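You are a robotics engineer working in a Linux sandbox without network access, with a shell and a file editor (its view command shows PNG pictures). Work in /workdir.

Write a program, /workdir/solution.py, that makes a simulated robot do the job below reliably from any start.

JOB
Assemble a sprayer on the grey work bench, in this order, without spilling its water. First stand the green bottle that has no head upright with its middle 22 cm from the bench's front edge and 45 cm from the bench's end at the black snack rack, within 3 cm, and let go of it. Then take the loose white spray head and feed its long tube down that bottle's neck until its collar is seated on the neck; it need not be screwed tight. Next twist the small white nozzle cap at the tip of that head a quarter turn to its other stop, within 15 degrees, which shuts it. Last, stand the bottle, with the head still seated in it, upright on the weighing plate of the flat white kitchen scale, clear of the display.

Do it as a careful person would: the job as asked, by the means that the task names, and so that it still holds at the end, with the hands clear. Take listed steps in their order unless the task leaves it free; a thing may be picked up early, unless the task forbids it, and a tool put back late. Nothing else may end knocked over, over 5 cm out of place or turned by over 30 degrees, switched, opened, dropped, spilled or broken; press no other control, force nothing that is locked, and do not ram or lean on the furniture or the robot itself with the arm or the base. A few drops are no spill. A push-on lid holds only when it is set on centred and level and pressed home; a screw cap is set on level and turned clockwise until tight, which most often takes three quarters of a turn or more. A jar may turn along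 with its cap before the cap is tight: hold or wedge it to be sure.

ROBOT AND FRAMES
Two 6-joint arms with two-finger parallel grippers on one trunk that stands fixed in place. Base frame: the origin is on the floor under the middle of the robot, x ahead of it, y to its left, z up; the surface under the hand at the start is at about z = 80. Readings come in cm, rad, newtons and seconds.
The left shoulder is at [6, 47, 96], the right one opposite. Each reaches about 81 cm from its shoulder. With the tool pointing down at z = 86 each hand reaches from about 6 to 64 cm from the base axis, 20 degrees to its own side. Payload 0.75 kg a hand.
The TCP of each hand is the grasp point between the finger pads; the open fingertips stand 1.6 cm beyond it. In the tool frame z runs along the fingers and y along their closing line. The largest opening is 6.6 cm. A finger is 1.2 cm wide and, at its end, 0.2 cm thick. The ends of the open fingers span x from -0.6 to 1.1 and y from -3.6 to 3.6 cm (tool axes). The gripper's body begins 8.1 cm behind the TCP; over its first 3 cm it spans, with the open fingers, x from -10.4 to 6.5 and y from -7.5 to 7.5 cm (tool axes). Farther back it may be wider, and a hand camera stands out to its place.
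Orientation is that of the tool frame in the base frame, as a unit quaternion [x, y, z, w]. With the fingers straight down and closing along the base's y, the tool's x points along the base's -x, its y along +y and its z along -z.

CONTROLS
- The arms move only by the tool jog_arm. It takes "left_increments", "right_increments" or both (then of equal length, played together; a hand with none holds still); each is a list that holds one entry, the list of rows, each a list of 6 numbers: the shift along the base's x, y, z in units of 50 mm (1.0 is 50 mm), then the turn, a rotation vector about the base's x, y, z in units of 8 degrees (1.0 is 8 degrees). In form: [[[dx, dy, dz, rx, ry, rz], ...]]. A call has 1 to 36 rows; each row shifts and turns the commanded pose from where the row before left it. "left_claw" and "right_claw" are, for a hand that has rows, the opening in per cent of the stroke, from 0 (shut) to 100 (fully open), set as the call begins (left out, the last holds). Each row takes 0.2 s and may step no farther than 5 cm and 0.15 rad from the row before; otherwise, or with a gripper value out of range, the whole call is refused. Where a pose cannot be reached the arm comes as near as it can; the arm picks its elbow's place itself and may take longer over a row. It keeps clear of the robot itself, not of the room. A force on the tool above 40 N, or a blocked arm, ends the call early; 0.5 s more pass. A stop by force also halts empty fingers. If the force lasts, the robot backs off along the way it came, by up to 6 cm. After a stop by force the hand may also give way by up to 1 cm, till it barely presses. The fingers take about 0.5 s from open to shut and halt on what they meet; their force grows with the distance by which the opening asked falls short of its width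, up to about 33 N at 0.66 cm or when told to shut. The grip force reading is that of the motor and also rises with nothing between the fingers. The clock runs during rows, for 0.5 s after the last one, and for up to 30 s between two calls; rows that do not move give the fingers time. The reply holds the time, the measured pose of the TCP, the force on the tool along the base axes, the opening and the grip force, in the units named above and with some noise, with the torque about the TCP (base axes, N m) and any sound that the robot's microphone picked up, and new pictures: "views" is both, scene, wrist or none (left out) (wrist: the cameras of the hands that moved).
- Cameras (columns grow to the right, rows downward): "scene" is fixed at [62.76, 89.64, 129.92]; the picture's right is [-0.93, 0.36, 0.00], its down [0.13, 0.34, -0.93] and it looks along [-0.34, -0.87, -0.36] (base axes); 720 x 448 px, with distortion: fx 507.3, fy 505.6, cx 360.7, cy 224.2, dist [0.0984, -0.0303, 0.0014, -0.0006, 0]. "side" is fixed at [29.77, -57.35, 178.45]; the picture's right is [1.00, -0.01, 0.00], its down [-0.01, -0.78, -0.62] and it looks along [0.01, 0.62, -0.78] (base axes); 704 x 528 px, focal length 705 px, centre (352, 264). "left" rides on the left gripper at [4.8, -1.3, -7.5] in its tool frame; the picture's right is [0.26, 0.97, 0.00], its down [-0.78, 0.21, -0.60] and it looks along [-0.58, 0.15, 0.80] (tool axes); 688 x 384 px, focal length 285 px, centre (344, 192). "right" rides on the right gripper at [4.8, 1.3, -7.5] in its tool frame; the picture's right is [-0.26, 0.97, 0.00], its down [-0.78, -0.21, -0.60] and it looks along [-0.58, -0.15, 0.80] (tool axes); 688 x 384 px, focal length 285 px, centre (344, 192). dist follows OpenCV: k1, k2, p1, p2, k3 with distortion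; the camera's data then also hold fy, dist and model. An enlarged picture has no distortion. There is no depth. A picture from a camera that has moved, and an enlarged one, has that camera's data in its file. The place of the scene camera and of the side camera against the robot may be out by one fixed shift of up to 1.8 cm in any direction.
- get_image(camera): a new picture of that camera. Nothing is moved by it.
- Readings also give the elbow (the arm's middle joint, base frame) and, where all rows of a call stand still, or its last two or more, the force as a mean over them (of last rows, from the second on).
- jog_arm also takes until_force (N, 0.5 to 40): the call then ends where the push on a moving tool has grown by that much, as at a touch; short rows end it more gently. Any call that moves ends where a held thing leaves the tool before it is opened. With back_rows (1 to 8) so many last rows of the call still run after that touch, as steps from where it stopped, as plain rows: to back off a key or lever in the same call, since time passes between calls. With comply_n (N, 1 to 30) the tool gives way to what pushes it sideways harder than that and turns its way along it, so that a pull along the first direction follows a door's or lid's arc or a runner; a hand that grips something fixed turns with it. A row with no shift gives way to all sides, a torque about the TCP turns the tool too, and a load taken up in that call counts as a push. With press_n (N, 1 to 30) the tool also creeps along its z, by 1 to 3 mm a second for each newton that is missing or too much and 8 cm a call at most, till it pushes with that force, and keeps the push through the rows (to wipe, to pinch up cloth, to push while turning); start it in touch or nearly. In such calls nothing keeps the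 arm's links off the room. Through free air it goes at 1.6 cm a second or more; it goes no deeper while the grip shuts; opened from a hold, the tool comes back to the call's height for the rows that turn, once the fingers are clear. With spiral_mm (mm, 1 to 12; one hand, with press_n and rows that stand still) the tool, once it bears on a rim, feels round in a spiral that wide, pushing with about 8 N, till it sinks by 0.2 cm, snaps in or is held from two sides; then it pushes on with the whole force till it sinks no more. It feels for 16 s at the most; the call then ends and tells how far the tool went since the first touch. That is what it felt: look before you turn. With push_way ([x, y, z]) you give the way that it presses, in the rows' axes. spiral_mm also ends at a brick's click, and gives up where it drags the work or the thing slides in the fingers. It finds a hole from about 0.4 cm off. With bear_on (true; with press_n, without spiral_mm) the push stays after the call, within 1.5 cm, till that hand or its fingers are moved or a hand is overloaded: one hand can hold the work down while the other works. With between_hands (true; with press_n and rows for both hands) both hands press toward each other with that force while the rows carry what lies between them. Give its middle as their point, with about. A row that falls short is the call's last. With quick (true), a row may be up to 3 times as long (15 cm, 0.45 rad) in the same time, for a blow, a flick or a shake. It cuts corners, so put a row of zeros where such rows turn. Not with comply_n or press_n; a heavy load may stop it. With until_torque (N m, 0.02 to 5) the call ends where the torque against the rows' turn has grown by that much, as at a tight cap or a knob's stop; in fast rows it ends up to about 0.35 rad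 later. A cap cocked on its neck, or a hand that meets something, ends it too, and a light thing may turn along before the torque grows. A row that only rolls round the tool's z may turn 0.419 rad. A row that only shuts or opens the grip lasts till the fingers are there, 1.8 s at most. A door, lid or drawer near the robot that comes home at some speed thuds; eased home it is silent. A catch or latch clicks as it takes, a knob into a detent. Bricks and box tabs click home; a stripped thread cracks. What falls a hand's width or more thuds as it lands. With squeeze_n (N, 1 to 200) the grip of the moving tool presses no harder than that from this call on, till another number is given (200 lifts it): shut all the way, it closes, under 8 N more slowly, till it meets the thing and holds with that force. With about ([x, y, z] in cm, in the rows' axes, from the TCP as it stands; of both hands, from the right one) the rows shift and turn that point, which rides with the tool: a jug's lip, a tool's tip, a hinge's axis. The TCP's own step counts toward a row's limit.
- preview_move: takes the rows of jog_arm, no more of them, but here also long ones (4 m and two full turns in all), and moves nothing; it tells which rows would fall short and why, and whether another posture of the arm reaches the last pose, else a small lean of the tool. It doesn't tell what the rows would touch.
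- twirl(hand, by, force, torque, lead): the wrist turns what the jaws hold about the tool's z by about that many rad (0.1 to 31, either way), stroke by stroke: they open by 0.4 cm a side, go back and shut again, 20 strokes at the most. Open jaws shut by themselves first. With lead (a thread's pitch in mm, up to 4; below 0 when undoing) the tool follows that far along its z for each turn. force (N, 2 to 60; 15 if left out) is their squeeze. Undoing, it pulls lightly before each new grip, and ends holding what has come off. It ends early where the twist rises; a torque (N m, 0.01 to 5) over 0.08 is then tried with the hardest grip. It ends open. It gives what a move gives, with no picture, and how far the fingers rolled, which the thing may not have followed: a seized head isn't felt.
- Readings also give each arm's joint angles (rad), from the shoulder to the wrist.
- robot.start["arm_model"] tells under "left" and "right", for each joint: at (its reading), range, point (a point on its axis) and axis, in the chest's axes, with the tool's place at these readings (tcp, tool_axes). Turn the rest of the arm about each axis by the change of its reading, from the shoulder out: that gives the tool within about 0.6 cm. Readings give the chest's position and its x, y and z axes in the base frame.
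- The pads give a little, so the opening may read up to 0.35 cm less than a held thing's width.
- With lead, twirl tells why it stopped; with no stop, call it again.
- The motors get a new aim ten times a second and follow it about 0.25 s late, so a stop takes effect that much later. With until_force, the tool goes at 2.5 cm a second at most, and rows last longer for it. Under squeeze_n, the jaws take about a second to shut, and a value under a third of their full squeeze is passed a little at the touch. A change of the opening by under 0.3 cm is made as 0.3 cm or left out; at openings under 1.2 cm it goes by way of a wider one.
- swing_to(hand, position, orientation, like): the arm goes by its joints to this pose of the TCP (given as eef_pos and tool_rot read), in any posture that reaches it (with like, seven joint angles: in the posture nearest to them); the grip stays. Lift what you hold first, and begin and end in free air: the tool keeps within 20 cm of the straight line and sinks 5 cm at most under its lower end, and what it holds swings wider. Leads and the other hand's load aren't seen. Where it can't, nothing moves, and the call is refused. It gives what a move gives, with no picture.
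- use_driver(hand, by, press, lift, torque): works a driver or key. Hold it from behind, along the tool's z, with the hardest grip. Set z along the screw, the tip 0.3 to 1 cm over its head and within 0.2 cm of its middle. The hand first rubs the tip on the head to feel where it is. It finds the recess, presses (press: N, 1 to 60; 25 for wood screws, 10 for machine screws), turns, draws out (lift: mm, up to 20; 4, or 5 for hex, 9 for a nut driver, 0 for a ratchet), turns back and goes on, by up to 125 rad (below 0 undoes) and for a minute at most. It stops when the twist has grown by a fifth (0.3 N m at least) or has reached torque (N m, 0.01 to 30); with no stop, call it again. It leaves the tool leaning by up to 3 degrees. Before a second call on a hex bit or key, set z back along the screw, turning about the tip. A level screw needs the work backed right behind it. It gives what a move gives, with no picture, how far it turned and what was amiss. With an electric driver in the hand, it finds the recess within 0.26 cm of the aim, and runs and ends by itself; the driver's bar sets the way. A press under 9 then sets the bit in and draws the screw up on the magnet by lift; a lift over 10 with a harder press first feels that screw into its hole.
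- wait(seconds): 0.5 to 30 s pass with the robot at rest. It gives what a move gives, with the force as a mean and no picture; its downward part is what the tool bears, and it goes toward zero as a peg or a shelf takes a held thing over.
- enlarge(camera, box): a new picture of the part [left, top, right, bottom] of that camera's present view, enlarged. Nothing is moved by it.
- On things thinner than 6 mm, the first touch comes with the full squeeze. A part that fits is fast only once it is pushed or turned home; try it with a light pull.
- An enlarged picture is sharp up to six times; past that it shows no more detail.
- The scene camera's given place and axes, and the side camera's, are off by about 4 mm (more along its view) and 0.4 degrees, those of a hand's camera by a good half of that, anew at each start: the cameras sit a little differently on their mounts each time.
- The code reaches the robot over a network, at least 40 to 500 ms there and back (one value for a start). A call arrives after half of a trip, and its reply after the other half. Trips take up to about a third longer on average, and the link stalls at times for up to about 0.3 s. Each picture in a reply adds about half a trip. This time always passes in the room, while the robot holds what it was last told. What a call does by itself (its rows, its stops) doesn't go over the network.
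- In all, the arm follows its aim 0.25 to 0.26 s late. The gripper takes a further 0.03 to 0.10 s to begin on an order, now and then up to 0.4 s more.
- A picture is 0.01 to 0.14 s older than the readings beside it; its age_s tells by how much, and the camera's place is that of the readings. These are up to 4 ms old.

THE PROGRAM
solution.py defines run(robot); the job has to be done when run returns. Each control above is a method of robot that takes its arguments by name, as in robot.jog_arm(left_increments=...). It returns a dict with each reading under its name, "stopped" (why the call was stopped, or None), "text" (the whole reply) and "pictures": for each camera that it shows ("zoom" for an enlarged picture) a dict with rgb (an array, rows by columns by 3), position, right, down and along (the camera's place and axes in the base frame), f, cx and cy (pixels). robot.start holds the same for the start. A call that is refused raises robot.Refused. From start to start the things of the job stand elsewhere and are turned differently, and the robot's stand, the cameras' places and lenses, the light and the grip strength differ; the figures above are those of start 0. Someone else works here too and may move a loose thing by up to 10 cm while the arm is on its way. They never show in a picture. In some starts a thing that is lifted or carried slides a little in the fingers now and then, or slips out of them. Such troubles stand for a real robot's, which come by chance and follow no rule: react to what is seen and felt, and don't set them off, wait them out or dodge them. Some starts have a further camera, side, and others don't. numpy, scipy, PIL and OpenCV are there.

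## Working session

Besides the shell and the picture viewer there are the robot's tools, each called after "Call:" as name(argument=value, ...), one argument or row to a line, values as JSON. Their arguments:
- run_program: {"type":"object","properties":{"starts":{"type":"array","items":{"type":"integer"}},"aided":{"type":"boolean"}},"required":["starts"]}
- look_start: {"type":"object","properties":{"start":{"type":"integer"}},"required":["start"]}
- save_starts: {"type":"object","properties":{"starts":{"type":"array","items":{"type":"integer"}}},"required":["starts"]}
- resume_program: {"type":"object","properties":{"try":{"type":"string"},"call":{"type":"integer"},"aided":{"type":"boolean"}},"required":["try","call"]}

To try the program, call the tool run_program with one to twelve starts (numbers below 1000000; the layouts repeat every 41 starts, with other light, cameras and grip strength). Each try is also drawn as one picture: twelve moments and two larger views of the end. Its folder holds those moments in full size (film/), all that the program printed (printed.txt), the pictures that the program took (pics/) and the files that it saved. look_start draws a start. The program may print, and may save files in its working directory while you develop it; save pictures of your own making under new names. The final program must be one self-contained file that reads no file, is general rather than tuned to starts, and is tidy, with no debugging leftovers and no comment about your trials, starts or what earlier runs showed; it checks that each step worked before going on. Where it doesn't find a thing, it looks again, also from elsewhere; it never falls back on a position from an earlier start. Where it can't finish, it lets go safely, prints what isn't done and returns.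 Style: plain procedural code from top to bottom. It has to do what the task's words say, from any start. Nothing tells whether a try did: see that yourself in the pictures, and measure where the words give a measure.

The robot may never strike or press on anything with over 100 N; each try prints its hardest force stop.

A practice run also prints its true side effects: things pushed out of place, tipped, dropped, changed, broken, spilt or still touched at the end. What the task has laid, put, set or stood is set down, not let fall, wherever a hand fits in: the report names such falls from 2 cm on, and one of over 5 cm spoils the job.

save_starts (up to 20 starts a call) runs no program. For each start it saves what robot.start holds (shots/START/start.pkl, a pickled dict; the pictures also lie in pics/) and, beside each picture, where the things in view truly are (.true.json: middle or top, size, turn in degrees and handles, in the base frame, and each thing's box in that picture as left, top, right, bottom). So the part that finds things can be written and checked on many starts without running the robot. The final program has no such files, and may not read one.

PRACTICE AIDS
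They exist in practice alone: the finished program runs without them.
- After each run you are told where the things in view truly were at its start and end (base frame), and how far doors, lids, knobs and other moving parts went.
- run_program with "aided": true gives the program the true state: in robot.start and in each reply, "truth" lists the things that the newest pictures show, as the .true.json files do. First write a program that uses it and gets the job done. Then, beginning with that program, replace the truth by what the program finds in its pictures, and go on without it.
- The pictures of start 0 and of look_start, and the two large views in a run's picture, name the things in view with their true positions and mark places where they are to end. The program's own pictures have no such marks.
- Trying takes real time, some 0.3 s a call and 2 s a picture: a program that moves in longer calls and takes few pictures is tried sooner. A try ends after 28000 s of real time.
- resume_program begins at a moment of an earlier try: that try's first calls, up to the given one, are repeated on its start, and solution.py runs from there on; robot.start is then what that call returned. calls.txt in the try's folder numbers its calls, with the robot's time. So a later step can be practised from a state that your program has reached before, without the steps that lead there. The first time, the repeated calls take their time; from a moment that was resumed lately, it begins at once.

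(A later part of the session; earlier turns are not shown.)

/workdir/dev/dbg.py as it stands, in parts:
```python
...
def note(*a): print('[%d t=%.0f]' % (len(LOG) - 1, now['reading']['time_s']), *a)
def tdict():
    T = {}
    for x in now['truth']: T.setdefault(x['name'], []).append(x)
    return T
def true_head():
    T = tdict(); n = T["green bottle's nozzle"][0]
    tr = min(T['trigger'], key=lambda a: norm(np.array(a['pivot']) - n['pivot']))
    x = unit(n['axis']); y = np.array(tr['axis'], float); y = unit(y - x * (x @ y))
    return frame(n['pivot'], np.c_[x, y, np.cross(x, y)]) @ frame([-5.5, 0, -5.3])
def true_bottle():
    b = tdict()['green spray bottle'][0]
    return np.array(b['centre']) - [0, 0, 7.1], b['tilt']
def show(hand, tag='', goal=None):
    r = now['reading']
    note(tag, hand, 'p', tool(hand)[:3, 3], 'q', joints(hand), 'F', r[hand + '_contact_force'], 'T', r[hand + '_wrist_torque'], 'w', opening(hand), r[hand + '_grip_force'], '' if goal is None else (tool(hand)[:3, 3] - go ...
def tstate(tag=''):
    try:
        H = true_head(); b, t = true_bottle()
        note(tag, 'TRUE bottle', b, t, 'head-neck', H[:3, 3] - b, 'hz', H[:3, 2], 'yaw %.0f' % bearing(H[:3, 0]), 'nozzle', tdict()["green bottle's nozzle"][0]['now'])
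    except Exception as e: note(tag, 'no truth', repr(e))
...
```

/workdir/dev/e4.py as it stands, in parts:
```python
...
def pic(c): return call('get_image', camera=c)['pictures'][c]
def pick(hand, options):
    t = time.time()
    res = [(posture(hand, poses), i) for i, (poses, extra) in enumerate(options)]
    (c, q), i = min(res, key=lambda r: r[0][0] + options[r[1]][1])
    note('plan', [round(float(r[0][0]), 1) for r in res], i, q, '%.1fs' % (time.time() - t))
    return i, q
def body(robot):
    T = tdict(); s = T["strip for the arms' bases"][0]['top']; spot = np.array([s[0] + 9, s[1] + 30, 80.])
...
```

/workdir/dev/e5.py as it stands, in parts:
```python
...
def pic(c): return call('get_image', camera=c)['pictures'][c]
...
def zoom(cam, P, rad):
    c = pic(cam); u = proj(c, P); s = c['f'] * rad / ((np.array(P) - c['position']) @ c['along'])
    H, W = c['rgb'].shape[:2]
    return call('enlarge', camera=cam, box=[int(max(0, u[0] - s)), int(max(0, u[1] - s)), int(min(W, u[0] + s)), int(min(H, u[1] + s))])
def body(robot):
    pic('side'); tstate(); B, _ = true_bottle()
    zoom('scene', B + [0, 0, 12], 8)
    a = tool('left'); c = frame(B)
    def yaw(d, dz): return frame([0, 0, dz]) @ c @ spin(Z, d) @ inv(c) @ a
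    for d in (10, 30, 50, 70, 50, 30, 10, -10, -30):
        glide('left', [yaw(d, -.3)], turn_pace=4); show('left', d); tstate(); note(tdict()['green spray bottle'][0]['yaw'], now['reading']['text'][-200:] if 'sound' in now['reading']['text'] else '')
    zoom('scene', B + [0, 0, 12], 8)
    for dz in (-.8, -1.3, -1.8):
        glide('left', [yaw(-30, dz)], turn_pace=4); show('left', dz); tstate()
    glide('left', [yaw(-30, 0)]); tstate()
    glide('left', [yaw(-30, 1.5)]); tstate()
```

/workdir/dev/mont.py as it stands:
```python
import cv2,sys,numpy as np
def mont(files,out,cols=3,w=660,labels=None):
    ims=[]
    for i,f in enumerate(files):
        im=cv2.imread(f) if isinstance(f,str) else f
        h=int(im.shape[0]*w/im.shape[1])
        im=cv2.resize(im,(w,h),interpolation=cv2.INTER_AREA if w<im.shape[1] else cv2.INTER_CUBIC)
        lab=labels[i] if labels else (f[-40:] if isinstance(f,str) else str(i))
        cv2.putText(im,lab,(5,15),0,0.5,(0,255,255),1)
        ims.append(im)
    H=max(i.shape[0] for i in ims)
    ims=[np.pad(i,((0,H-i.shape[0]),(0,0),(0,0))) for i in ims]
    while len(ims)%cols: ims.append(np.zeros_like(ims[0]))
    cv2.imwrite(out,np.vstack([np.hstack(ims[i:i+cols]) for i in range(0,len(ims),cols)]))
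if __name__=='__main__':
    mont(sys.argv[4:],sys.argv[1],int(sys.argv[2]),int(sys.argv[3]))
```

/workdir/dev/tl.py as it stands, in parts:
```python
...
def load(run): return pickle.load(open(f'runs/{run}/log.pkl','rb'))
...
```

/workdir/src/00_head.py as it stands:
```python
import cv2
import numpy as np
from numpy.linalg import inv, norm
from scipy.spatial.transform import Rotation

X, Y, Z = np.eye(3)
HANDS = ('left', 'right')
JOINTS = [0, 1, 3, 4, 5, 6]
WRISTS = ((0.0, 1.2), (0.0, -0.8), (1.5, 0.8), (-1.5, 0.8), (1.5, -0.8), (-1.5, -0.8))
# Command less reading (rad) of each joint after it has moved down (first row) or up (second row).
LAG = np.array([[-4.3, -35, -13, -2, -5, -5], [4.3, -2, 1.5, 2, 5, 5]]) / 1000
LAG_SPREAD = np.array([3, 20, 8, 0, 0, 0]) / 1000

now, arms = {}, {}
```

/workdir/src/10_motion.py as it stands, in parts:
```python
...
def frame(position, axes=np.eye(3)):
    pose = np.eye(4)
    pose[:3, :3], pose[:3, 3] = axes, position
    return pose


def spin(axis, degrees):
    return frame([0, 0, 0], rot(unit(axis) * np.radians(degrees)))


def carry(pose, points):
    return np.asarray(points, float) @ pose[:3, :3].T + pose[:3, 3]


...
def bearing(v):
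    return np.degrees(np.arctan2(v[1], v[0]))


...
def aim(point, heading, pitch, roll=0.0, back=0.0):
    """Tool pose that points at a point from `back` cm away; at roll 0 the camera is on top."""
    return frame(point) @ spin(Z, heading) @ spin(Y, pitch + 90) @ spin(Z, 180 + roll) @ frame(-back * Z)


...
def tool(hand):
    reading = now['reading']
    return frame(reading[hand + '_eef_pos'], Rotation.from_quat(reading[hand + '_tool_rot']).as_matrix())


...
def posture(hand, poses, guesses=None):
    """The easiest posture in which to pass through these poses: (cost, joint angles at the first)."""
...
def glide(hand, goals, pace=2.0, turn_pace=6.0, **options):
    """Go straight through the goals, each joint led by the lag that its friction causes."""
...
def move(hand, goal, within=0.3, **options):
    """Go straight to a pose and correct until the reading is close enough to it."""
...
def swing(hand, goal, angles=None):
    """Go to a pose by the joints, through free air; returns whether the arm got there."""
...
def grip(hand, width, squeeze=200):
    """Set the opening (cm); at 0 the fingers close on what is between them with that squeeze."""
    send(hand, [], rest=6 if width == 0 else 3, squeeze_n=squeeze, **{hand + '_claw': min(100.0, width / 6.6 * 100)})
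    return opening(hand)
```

```bash
cd /workdir; cut -c1-200 runs/008_start3/printed.txt | head -11; P=runs/008_start3/pics; python3 dev/mont.py pics/m1.png 2 720 $P/*zoom.png; python3 - <<'E'
import pickle
for f in ('007_start3','008_start3'):
    L=pickle.load(open(f'runs/{f}/log.pkl','rb'))
    keys={}
    for i,(n,k,r) in enumerate(L):
        for a in r: keys.setdefault(a,(i,r[a]))
    print({a:b for a,b in keys.items() if not a.startswith(('left_','right_','chest','truth','pict','text','arm_model'))})
E
```

```text
[1 t=99]  TRUE bottle [49.4  6.1 80. ] 0 head-neck [-0.02 -0.03 13.4 ] hz [0.01 0.   1.  ] yaw 112 nozzle 90.0
[4 t=101] 10 left p [49.19  5.9  97.6 ] q [0.65 0.41 1.54 0.79 0.49 2.15] F [15.0, -10.5, 1.5] T [0.03, 0.1, -0.28] w 2.42 20.0 
[4 t=101]  TRUE bottle [49.5  6.1 80. ] 0 head-neck [ 0.11  0.03 13.4 ] hz [0. 0. 1.] yaw 122 nozzle 90.0
[4 t=101] -44.0 
[5 t=103] 30 left p [49.54  6.06 97.66] q [0.74 0.38 1.59 0.12 0.29 3.04] F [12.9, -10.0, 1.2] T [0.03, -0.06, -0.03] w 2.44 19.6 
[5 t=103]  TRUE bottle [49.6  6.1 80.1] 1 head-neck [ 0.02  0.12 13.35] hz [0.02 0.01 1.  ] yaw 139 nozzle 90.0
[5 t=103] -28.0 
[6 t=104] 50 left p [49.5   6.1  97.65] q [0.74 0.37 1.6  0.11 0.27 3.05] F [12.7, -12.5, 4.2] T [0.4, 0.2, -0.05] w 2.42 19.8 
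[6 t=104]  TRUE bottle [49.6  6.1 80.1] 1 head-neck [ 0.06  0.09 13.3 ] hz [0.01 0.02 1.  ] yaw 139 nozzle 90.0
[6 t=104] -27.0 
[7 t=107] 70 left p [50.07  6.16 97.49] q [0.74 0.38 1.59 0.11 0.27 3.04] F [12.8, -10.3, 6.3] T [0.27, 0.16, -0.08] w 2.44 20.0 
{'stopped': (0, None), 'time_s': (0, 0.0), 'taken': (3, ''), "left joints allow a turn about the tool's z of": (4, [4.538, -1.396])}
{'stopped': (0, None), 'time_s': (0, 98.6), "left joints allow a turn about the tool's z of": (0, [4.887, -1.047]), 'taken': (1, ''), '5.29 times; it has an f, cx and cy of its own': (3, ''), 'left hand out of reach, approached as far as the arm can': (6, 'row 2 (row 2: joint 6 at its end (1 is at the shoulder); short by 1.0 cm and 0.087 rad)')}
```

View /workdir/pics/m1.png

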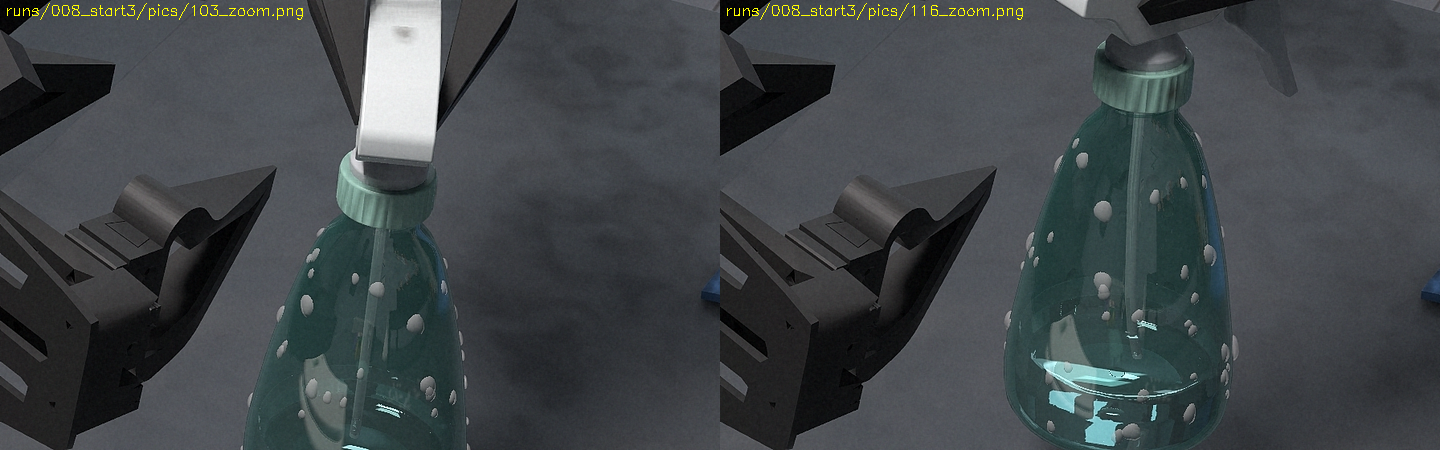

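```bash
cd /workdir; python3 - <<'E'
s=open('dev/e5.py').read()
head=s[:s.index('def body')]
open('dev/common.py','w').write(head+'''def pick(hand, options):
    t = time.time()
    res = [(posture(hand, poses), i) for i, (poses, extra) in enumerate(options)]
    (c, q), i = min(res, key=lambda r: r[0][0] + options[r[1]][1])
    note('plan', [round(float(r[0][0]), 1) for r in res], i, q, '%.1fs' % (time.time() - t))
    return i, q
''')
E
cat > dev/e6.py <<'E'
def body(robot):
    pic('side'); tstate(); B, _ = true_bottle()
    a = tool('left'); off = inv(true_head()) @ a; note(off[:3, 3])
    for dz in (.5, 1.2, 2.5, 1, 0): glide('left', [frame([0, 0, dz]) @ a]); tstate('lift')
    grip('left', 6.6); move('left', tool('left') @ frame([0, 0, -12]), 1); tstate()
    H = true_head(); opts = []
    for roll in (0, -45, -90, 45, 90):
        g = H @ aim([6.3, off[1, 3], 5.3], 180, 0, roll)
        opts.append(([g @ frame([0, 0, -8]), g, g @ spin(Z, 95)], abs(roll) / 300))
    i, q = pick('left', opts); pre, g, _ = opts[i][0]
    swing('left', pre, q); show('left', 'pre', pre); pic('left')
    grip('left', 3.5)
    move('left', g @ frame([0, 0, -3]), .15); pic('left'); move('left', g, .1); show('left', 'at', g); pic('left'); zoom('right', B + [0, 0, 17], 8); tstate()
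    grip('left', 0, 12); show('left', 'grip'); tstate(); pic('left'); zoom('right', B + [0, 0, 17], 8)
    g = tool('left')
    for d in (15, 30, 45, 60, 75, 85, 95, 105):
        glide('left', [g @ spin(Z, d)], rest=3); show('left', d); tstate()
    pic('left'); zoom('right', B + [0, 0, 17], 8)
    grip('left', 4); tstate(); move('left', tool('left') @ frame([0, 0, -8]), 1); tstate(); zoom('left', carry(true_head(), [6, 0, 5.3]), 3)
    glide('left', [frame([-5, 10, 8]) @ tool('left')])
    B, _ = true_bottle(); H = true_head(); pan = np.array(tdict()['kitchen scale pan'][0]['top']); shr = arms['right']['point'][0]
    opts = []
    for off in (-30, 0, 30):
        for pitch in (10, 25):
            g = aim(carry(H, [0, 0, .8]), bearing(B - shr) + off, pitch); e = aim(pan + [0, 0, 14.2], bearing(pan - shr) + off, pitch)
            opts.append(([g @ frame([0, 0, -8]), g, frame([0, 0, 4]) @ g, frame([0, 0, 2]) @ e, e, e @ frame([0, 0, -8])], 0))
    i, q = pick('right', opts); pre, g, up, over, e, out = opts[i][0]
    swing('right', pre, q); pic('right'); move('right', g, .1); pic('right'); grip('right', 0, 25); show('right', 'grip'); tstate()
    for p in (up, over, e): move('right', p); show('right', '', p); tstate()
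    grip('right', 6.6); move('right', out); tstate(); pic('right')
E
cat src/00_head.py src/10_motion.py dev/dbg.py dev/common.py dev/e6.py > solution.py
```

```text
(no output)
```

Call:
resume_program(
  try="runs/007_start3",
  call=83,
  aided=true,
)

```text
start 3: the program crashed; ended at 99 s after 1 calls; force stops 0; side effects: bench sprayer green/cap is still touched; picture: runs/009_start3/film.png
truly, at the start (base frame, cm): green spray bottle middle [61.0, 10.2, 87.1], turned -44.0 degrees; strip for the arms' bases top [40.0, -24.0, 80.0], turned -90.0 degrees; hooded spray head middle [31.3, 35.2, 82.5], turned -93.0 degrees; green bottle's nozzle middle [31.0, 28.9, 89.6], turned to 90.0 degrees (shut 0.0, open 90.0); kitchen scale pan top [42.6, -17.0, 81.8], turned -90.0 degrees; trigger middle [31.2, 32.0, 87.8], turned to -0.0 degrees (shut 0.0, open 20.0); kitchen scale tare button middle [32.2, -22.5, 81.9], slid to -0.0 (shut 0.0, open 0.2); kitchen scale middle [40.8, -17.0, 80.9], turned -90.0 degrees
truly, at the end (base frame, cm): green spray bottle middle [49.4, 6.1, 87.1], turned -54.0 degrees; strip for the arms' bases top [40.0, -24.0, 80.0], turned -90.0 degrees; hooded spray head middle [49.1, 6.8, 90.7], turned -68.0 degrees; kitchen scale pan top [42.6, -17.0, 81.8], turned -90.0 degrees; trigger middle [47.6, 10.8, 95.2], turned to -0.0 degrees (shut 0.0, open 20.0); kitchen scale middle [40.8, -17.0, 80.9], turned -90.0 degrees; kitchen scale tare button middle [32.2, -22.5, 81.9], slid to -0.0 (shut 0.0, open 0.2); cleaning cloth middle [68.2, 36.3, 80.3], its own corners [[56.6, 47.1, 80.5], [57.2, 25.4, 80.3], [79.2, 25.9, 80.3], [78.6, 47.7, 80.3]], 100% lying open; top black drawer unit drawer middle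 [56.4, 22.0, 57.1], slid to 0.0 (shut 0.0, open 48.5)
truly, parts that move: green bottle's nozzle turns from 0 (shut) to 90 (open) degrees: 90 at the start, 90 to 90 on the way, 90 at the end; trigger turns from 0 (shut) to 20 (open) degrees: -0 at the start, -0 to -0 on the way, -0 at the end; kitchen scale tare button slides from 0 (shut) to 2 (open) mm: -0 at the start, -0 to -0 on the way, -0 at the end; top black drawer unit drawer slides from 0 (shut) to 485 (open) mm: 0 at the start, 0 to 0 on the way, 0 at the end
[1 t=99]  no truth KeyError("green bottle's nozzle")
Traceback (most recent call last):
  File "solution.py", line 280, in run
    try: body(robot)
         ~~~~^^^^^^^
  File "solution.py", line 299, in body
    a = tool('left'); off = inv(true_head()) @ a; note(off[:3, 3])
                                ~~~~~~~~~^^
  File "solution.py", line 258, in true_head
    T = tdict(); n = T["green bottle's nozzle"][0]
                     ~^^^^^^^^^^^^^^^^^^^^^^^^^
KeyError: "green bottle's nozzle"
```

```bash
cd /workdir; python3 - <<'E'
s=open('dev/dbg.py').read()
s=s.replace('''    T = tdict(); n = T["green bottle's nozzle"][0]
''','''    T = tdict()
    if "green bottle's nozzle" not in T or 'trigger' not in T:
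        h = T['hooded spray head'][0]
        return frame(h['centre']) @ spin(Z, h['yaw'] + 180) @ frame([-.74, 0, 2.66])
    n = T["green bottle's nozzle"][0]
''').replace('''tdict()["green bottle's nozzle"][0]['now'])''','''tdict().get("green bottle's nozzle", [{}])[0].get('now'))''')
open('dev/dbg.py','w').write(s)
E
sed -i "s/    pic('side'); tstate(); B, _ = true_bottle()/    pic('side'); pic('right'); pic('left'); pic('scene'); tstate(); B, _ = true_bottle()/" dev/e6.py
cat src/00_head.py src/10_motion.py dev/dbg.py dev/common.py dev/e6.py > solution.py
```

```text
(no output)
```

Call:
resume_program(
  try="runs/007_start3",
  call=83,
  aided=true,
)

```text
start 3: the program ran to its end; ended at 174 s after 64 calls; force stops 0; side effects: none; picture: runs/010_start3/film.png
truly, at the start (base frame, cm): green spray bottle middle [61.0, 10.2, 87.1], turned -44.0 degrees; strip for the arms' bases top [40.0, -24.0, 80.0], turned -90.0 degrees; hooded spray head middle [31.3, 35.2, 82.5], turned -93.0 degrees; green bottle's nozzle middle [31.0, 28.9, 89.6], turned to 90.0 degrees (shut 0.0, open 90.0); kitchen scale pan top [42.6, -17.0, 81.8], turned -90.0 degrees; trigger middle [31.2, 32.0, 87.8], turned to -0.0 degrees (shut 0.0, open 20.0); kitchen scale tare button middle [32.2, -22.5, 81.9], slid to -0.0 (shut 0.0, open 0.2); kitchen scale middle [40.8, -17.0, 80.9], turned -90.0 degrees
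truly, at the end (base frame, cm): green spray bottle middle [43.6, -17.4, 88.9], turned -66.0 degrees; strip for the arms' bases top [40.0, -24.0, 80.0], turned -90.0 degrees; hooded spray head middle [43.5, -16.6, 92.5], turned -80.0 degrees; green bottle's nozzle middle [42.5, -11.5, 100.5], turned to 0.0 degrees (shut 0.0, open 90.0); kitchen scale pan top [42.6, -17.0, 81.8], turned -90.0 degrees; trigger middle [42.7, -12.4, 97.0], turned to -0.0 degrees (shut 0.0, open 20.0); kitchen scale tare button middle [32.2, -22.5, 81.9], slid to -0.0 (shut 0.0, open 0.2); kitchen scale middle [40.8, -17.0, 80.9], turned -90.0 degrees; cleaning cloth middle [64.3, -44.3, 80.3], its own corners [[58.6, -35.8, 80.4], [56.6, -50.4, 80.4], [69.7, -52.6, 80.3], [71.6, -37.9, 80.5]], 100% lying open; cleaning cloth middle [68.2, 36.3, 80.3], its own corners [[56.6, 47.1, 80.5], [57.2, 25.4, 80.3], [79.2, 25.9, 80.3], [78.6, 47.7, 80.3]], 100% lying open; sponge middle [62.0, -61.0, 81.6]
truly, parts that move: green bottle's nozzle turns from 0 (shut) to 90 (open) degrees: 90 at the start, -0 to 90 on the way, 0 at the end; trigger turns from 0 (shut) to 20 (open) degrees: -0 at the start, -0 to -0 on the way, -0 at the end; kitchen scale tare button slides from 0 (shut) to 2 (open) mm: -0 at the start, -0 to -0 on the way, -0 at the end; top black drawer unit drawer slides from 0 (shut) to 485 (open) mm: 0 at the start, 0 to 0 on the way, 0 at the end; trigger turns from 0 (shut) to 20 (open) degrees: -0 at the start, -0 to -0 on the way, -0 at the end; trigger turns from 0 (shut) to 20 (open) degrees: -0 at the start, -0 to -0 on the way, -0 at the end; clear bottle's nozzle turns from 0 (shut) to 90 (open) degrees: 90 at the start, 90 to 90 on the way, 90 at the end; trigger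 turns from 0 (shut) to 20 (open) degrees: -0 at the start, -0 to -0 on the way, -0 at the end
2.27  1.06 -0.79] F [-8.0, 4.3, 4.5] T [0.12, 0.05, -0.04] w 1.44 11.1 
[34 t=136]  TRUE bottle [50.8  6.9 80.1] 3 head-neck [-0.24 -0.23 13.34] hz [-0.03 -0.04  1.  ] yaw 110 nozzle 20.1
[35 t=138] 85 left p [47.08 11.86 98.83] q [ 0.46  0.41  2.    2.27  1.04 -0.95] F [0.9, -0.4, -9.6] T [-0.41, 0.01, -0.1] w 1.44 11.4 
[35 t=138]  TRUE bottle [50.8  7.  80.1] 2 head-neck [-0.1  -0.27 13.39] hz [-0.02 -0.03  1.  ] yaw 111 nozzle 10.7
[36 t=140] 95 left p [47.   11.93 98.98] q [ 0.46  0.41  2.    2.26  1.06 -1.13] F [-3.5, 0.4, -5.6] T [0.36, 0.23, 0.19] w 1.46 10.8 
[36 t=140]  TRUE bottle [51.3  7.5 80.3] 5 head-neck [-0.42 -0.42 13.35] hz [-0.06 -0.08  1.  ] yaw 111 nozzle 4.5
[37 t=142] 105 left p [47.01 11.86 98.93] q [ 0.46  0.41  2.    2.26  1.05 -1.31] F [-2.6, 2.4, -7.4] T [-0.09, -0.05, -0.25] w 1.42 10.4 
[37 t=142]  TRUE bottle [51.3  7.5 80.3] 5 head-neck [-0.21 -0.47 13.35] hz [-0.06 -0.08  1.  ] yaw 112 nozzle -0.0
[41 t=144]  TRUE bottle [51.6  8.  80. ] 1 head-neck [ 0.07  0.   13.45] hz [ 0.   -0.01  1.  ] yaw 113 nozzle 0.0
[42 t=146]  TRUE bottle [51.5  8.1 80. ] 0 head-neck [ 0.05  0.04 13.4 ] hz [0. 0. 1.] yaw 113 nozzle 0.0
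[45 t=148] plan [0.2, 1.2, inf, inf, 0.0, 1.1] 4 [0.6  0.71 1.41 1.86 0.84 0.97] 0.3s
[54 t=159] grip right p [51.6   8.08 94.03] q [0.7  0.94 1.03 1.76 0.71 1.17] F [-5.9, -4.6, -0.7] T [0.03, 0.04, -0.11] w 3.28 20.4 
[54 t=159]  TRUE bottle [52.7  7.9 80.4] 5 head-neck [ 0.4  -0.16 13.34] hz [ 0.08 -0.02  1.  ] yaw 113 nozzle 0.0
[57 t=163]  right p [51.54  8.16 97.99] q [0.7  0.87 1.   1.66 0.69 1.3 ] F [14.3, 11.1, -8.6] T [-0.13, -0.06, 0.05] w 3.28 20.3 (array([-0.01,  0.02, -0.21]), np.float64(0.3))
[57 t=163]  TRUE bottle [52.5  8.  84.4] 5 head-neck [ 0.5  -0.16 13.35] hz [ 0.08 -0.02  1.  ] yaw 113 nozzle 0.0
[59 t=167]  right p [ 42.64 -17.05  98.  ] q [0.37 0.21 2.21 2.05 0.97 0.63] F [-12.2, -2.8, 3.3] T [-0.47, 0.11, -0.15] w 3.28 20.2 (array([ 0.04, -0.05,  0.  ]), np.float64(0.1))
[59 t=167]  TRUE bottle [ 44.  -17.5  84. ] 4 head-neck [ 0.35 -0.11 13.35] hz [ 0.06 -0.02  1.  ] yaw 100 nozzle 0.0
[60 t=169]  right p [ 42.55 -16.96  96.05] q [0.37 0.27 2.22 2.09 1.   0.56] F [-1.2, -0.2, 4.0] T [-0.42, 0.09, -0.25] w 3.28 19.7 (array([-0.05,  0.04,  0.05]), np.float64(0.5))
[60 t=169]  TRUE bottle [ 44.  -17.5  82. ] 3 head-neck [ 0.36 -0.06 13.4 ] hz [ 0.06 -0.01  1.  ] yaw 100 nozzle 0.0
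[63 t=173]  TRUE bottle [ 43.6 -17.4  81.8] 0 head-neck [-0.01  0.09 13.4 ] hz [0. 0. 1.] yaw 100 nozzle 0.0
```

```bash
cd /workdir; cut -c1-190 runs/010_start3/printed.txt | grep -v " left p" | head -24; P=runs/010_start3/pics; ls $P | grep png | tr '\n' ' '; python3 dev/mont.py pics/m1.png 3 600 $(ls $P/*.png | tail -17 | grep -vE "side|scene" | tail -15 | head -12)
```

```text
[4 t=99]  TRUE bottle [49.4  6.1 80. ] 0 head-neck [-0.02  0.01 13.36] hz [0. 0. 1.] yaw 112 nozzle None
[4 t=99] [0.01 0.32 4.23]
[5 t=101] lift TRUE bottle [49.4  6.2 80. ] 1 head-neck [-0.02  0.01 13.36] hz [0. 0. 1.] yaw 112 nozzle None
[6 t=102] lift TRUE bottle [49.6  6.2 80.7] 0 head-neck [ 0.08 -0.09 13.36] hz [0. 0. 1.] yaw 112 nozzle None
[7 t=103] lift TRUE bottle [49.4  6.3 82.5] 0 head-neck [-0.02  0.01 13.46] hz [0. 0. 1.] yaw 112 nozzle None
[8 t=104] lift TRUE bottle [49.6  6.3 80.7] 0 head-neck [-0.02  0.01 13.36] hz [0. 0. 1.] yaw 112 nozzle None
[9 t=106] lift TRUE bottle [49.6  6.3 80. ] 0 head-neck [ 0.08 -0.09 13.36] hz [0. 0. 1.] yaw 112 nozzle None
[11 t=110]  TRUE bottle [49.7  6.3 80. ] 0 head-neck [-0.02 -0.09 13.36] hz [0. 0. 1.] yaw 112 nozzle None
[11 t=110] plan [0.2, 0.2, 0.1, 0.2, 0.2] 0 [0.29 0.29 2.23 2.15 1.2  0.51] 0.2s
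[25 t=123]  TRUE bottle [49.6  6.2 80. ] 0 head-neck [ 0.05  0.04 13.4 ] hz [0. 0. 1.] yaw 113 nozzle 90.0
[26 t=126]  TRUE bottle [49.9  6.3 80. ] 0 head-neck [ 0.06 -0.01 13.4 ] hz [0. 0. 1.] yaw 109 nozzle 90.0
[30 t=129]  TRUE bottle [49.9  6.3 80. ] 0 head-neck [ 0.04  0.04 13.35] hz [ 0.   -0.01  1.  ] yaw 109 nozzle 75.3
[31 t=131]  TRUE bottle [50.1  6.3 80. ] 0 head-neck [ 0.02  0.01 13.4 ] hz [0. 0. 1.] yaw 109 nozzle 61.0
[32 t=133]  TRUE bottle [50.4  6.6 80. ] 0 head-neck [ 0.05 -0.02 13.35] hz [ 0.   -0.01  1.  ] yaw 110 nozzle 46.9
[33 t=134]  TRUE bottle [50.5  6.7 80.1] 1 head-neck [-0.05 -0.09 13.35] hz [-0.02 -0.02  1.  ] yaw 110 nozzle 34.0
[34 t=136]  TRUE bottle [50.8  6.9 80.1] 3 head-neck [-0.24 -0.23 13.34] hz [-0.03 -0.04  1.  ] yaw 110 nozzle 20.1
[35 t=138]  TRUE bottle [50.8  7.  80.1] 2 head-neck [-0.1  -0.27 13.39] hz [-0.02 -0.03  1.  ] yaw 111 nozzle 10.7
[36 t=140]  TRUE bottle [51.3  7.5 80.3] 5 head-neck [-0.42 -0.42 13.35] hz [-0.06 -0.08  1.  ] yaw 111 nozzle 4.5
[37 t=142]  TRUE bottle [51.3  7.5 80.3] 5 head-neck [-0.21 -0.47 13.35] hz [-0.06 -0.08  1.  ] yaw 112 nozzle -0.0
[41 t=144]  TRUE bottle [51.6  8.  80. ] 1 head-neck [ 0.07  0.   13.45] hz [ 0.   -0.01  1.  ] yaw 113 nozzle 0.0
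[42 t=146]  TRUE bottle [51.5  8.1 80. ] 0 head-neck [ 0.05  0.04 13.4 ] hz [0. 0. 1.] yaw 113 nozzle 0.0
[45 t=148] plan [0.2, 1.2, inf, inf, 0.0, 1.1] 4 [0.6  0.71 1.41 1.86 0.84 0.97] 0.3s
[54 t=159] grip right p [51.6   8.08 94.03] q [0.7  0.94 1.03 1.76 0.71 1.17] F [-5.9, -4.6, -0.7] T [0.03, 0.04, -0.11] w 3.28 20.4 
[54 t=159]  TRUE bottle [52.7  7.9 80.4] 5 head-neck [ 0.4  -0.16 13.34] hz [ 0.08 -0.02  1.  ] yaw 113 nozzle 0.0
102_side.png 103_right.png 104_left.png 105_scene.png 116_left.png 120_left.png 127_left.png 128_right.png 129_zoom.png 132_left.png 133_right.png 134_zoom.png 144_left.png 146_right.png 147_zoom.png 150_left.png 151_zoom.png 155_right.png 161_right.png 174_right.png 
```

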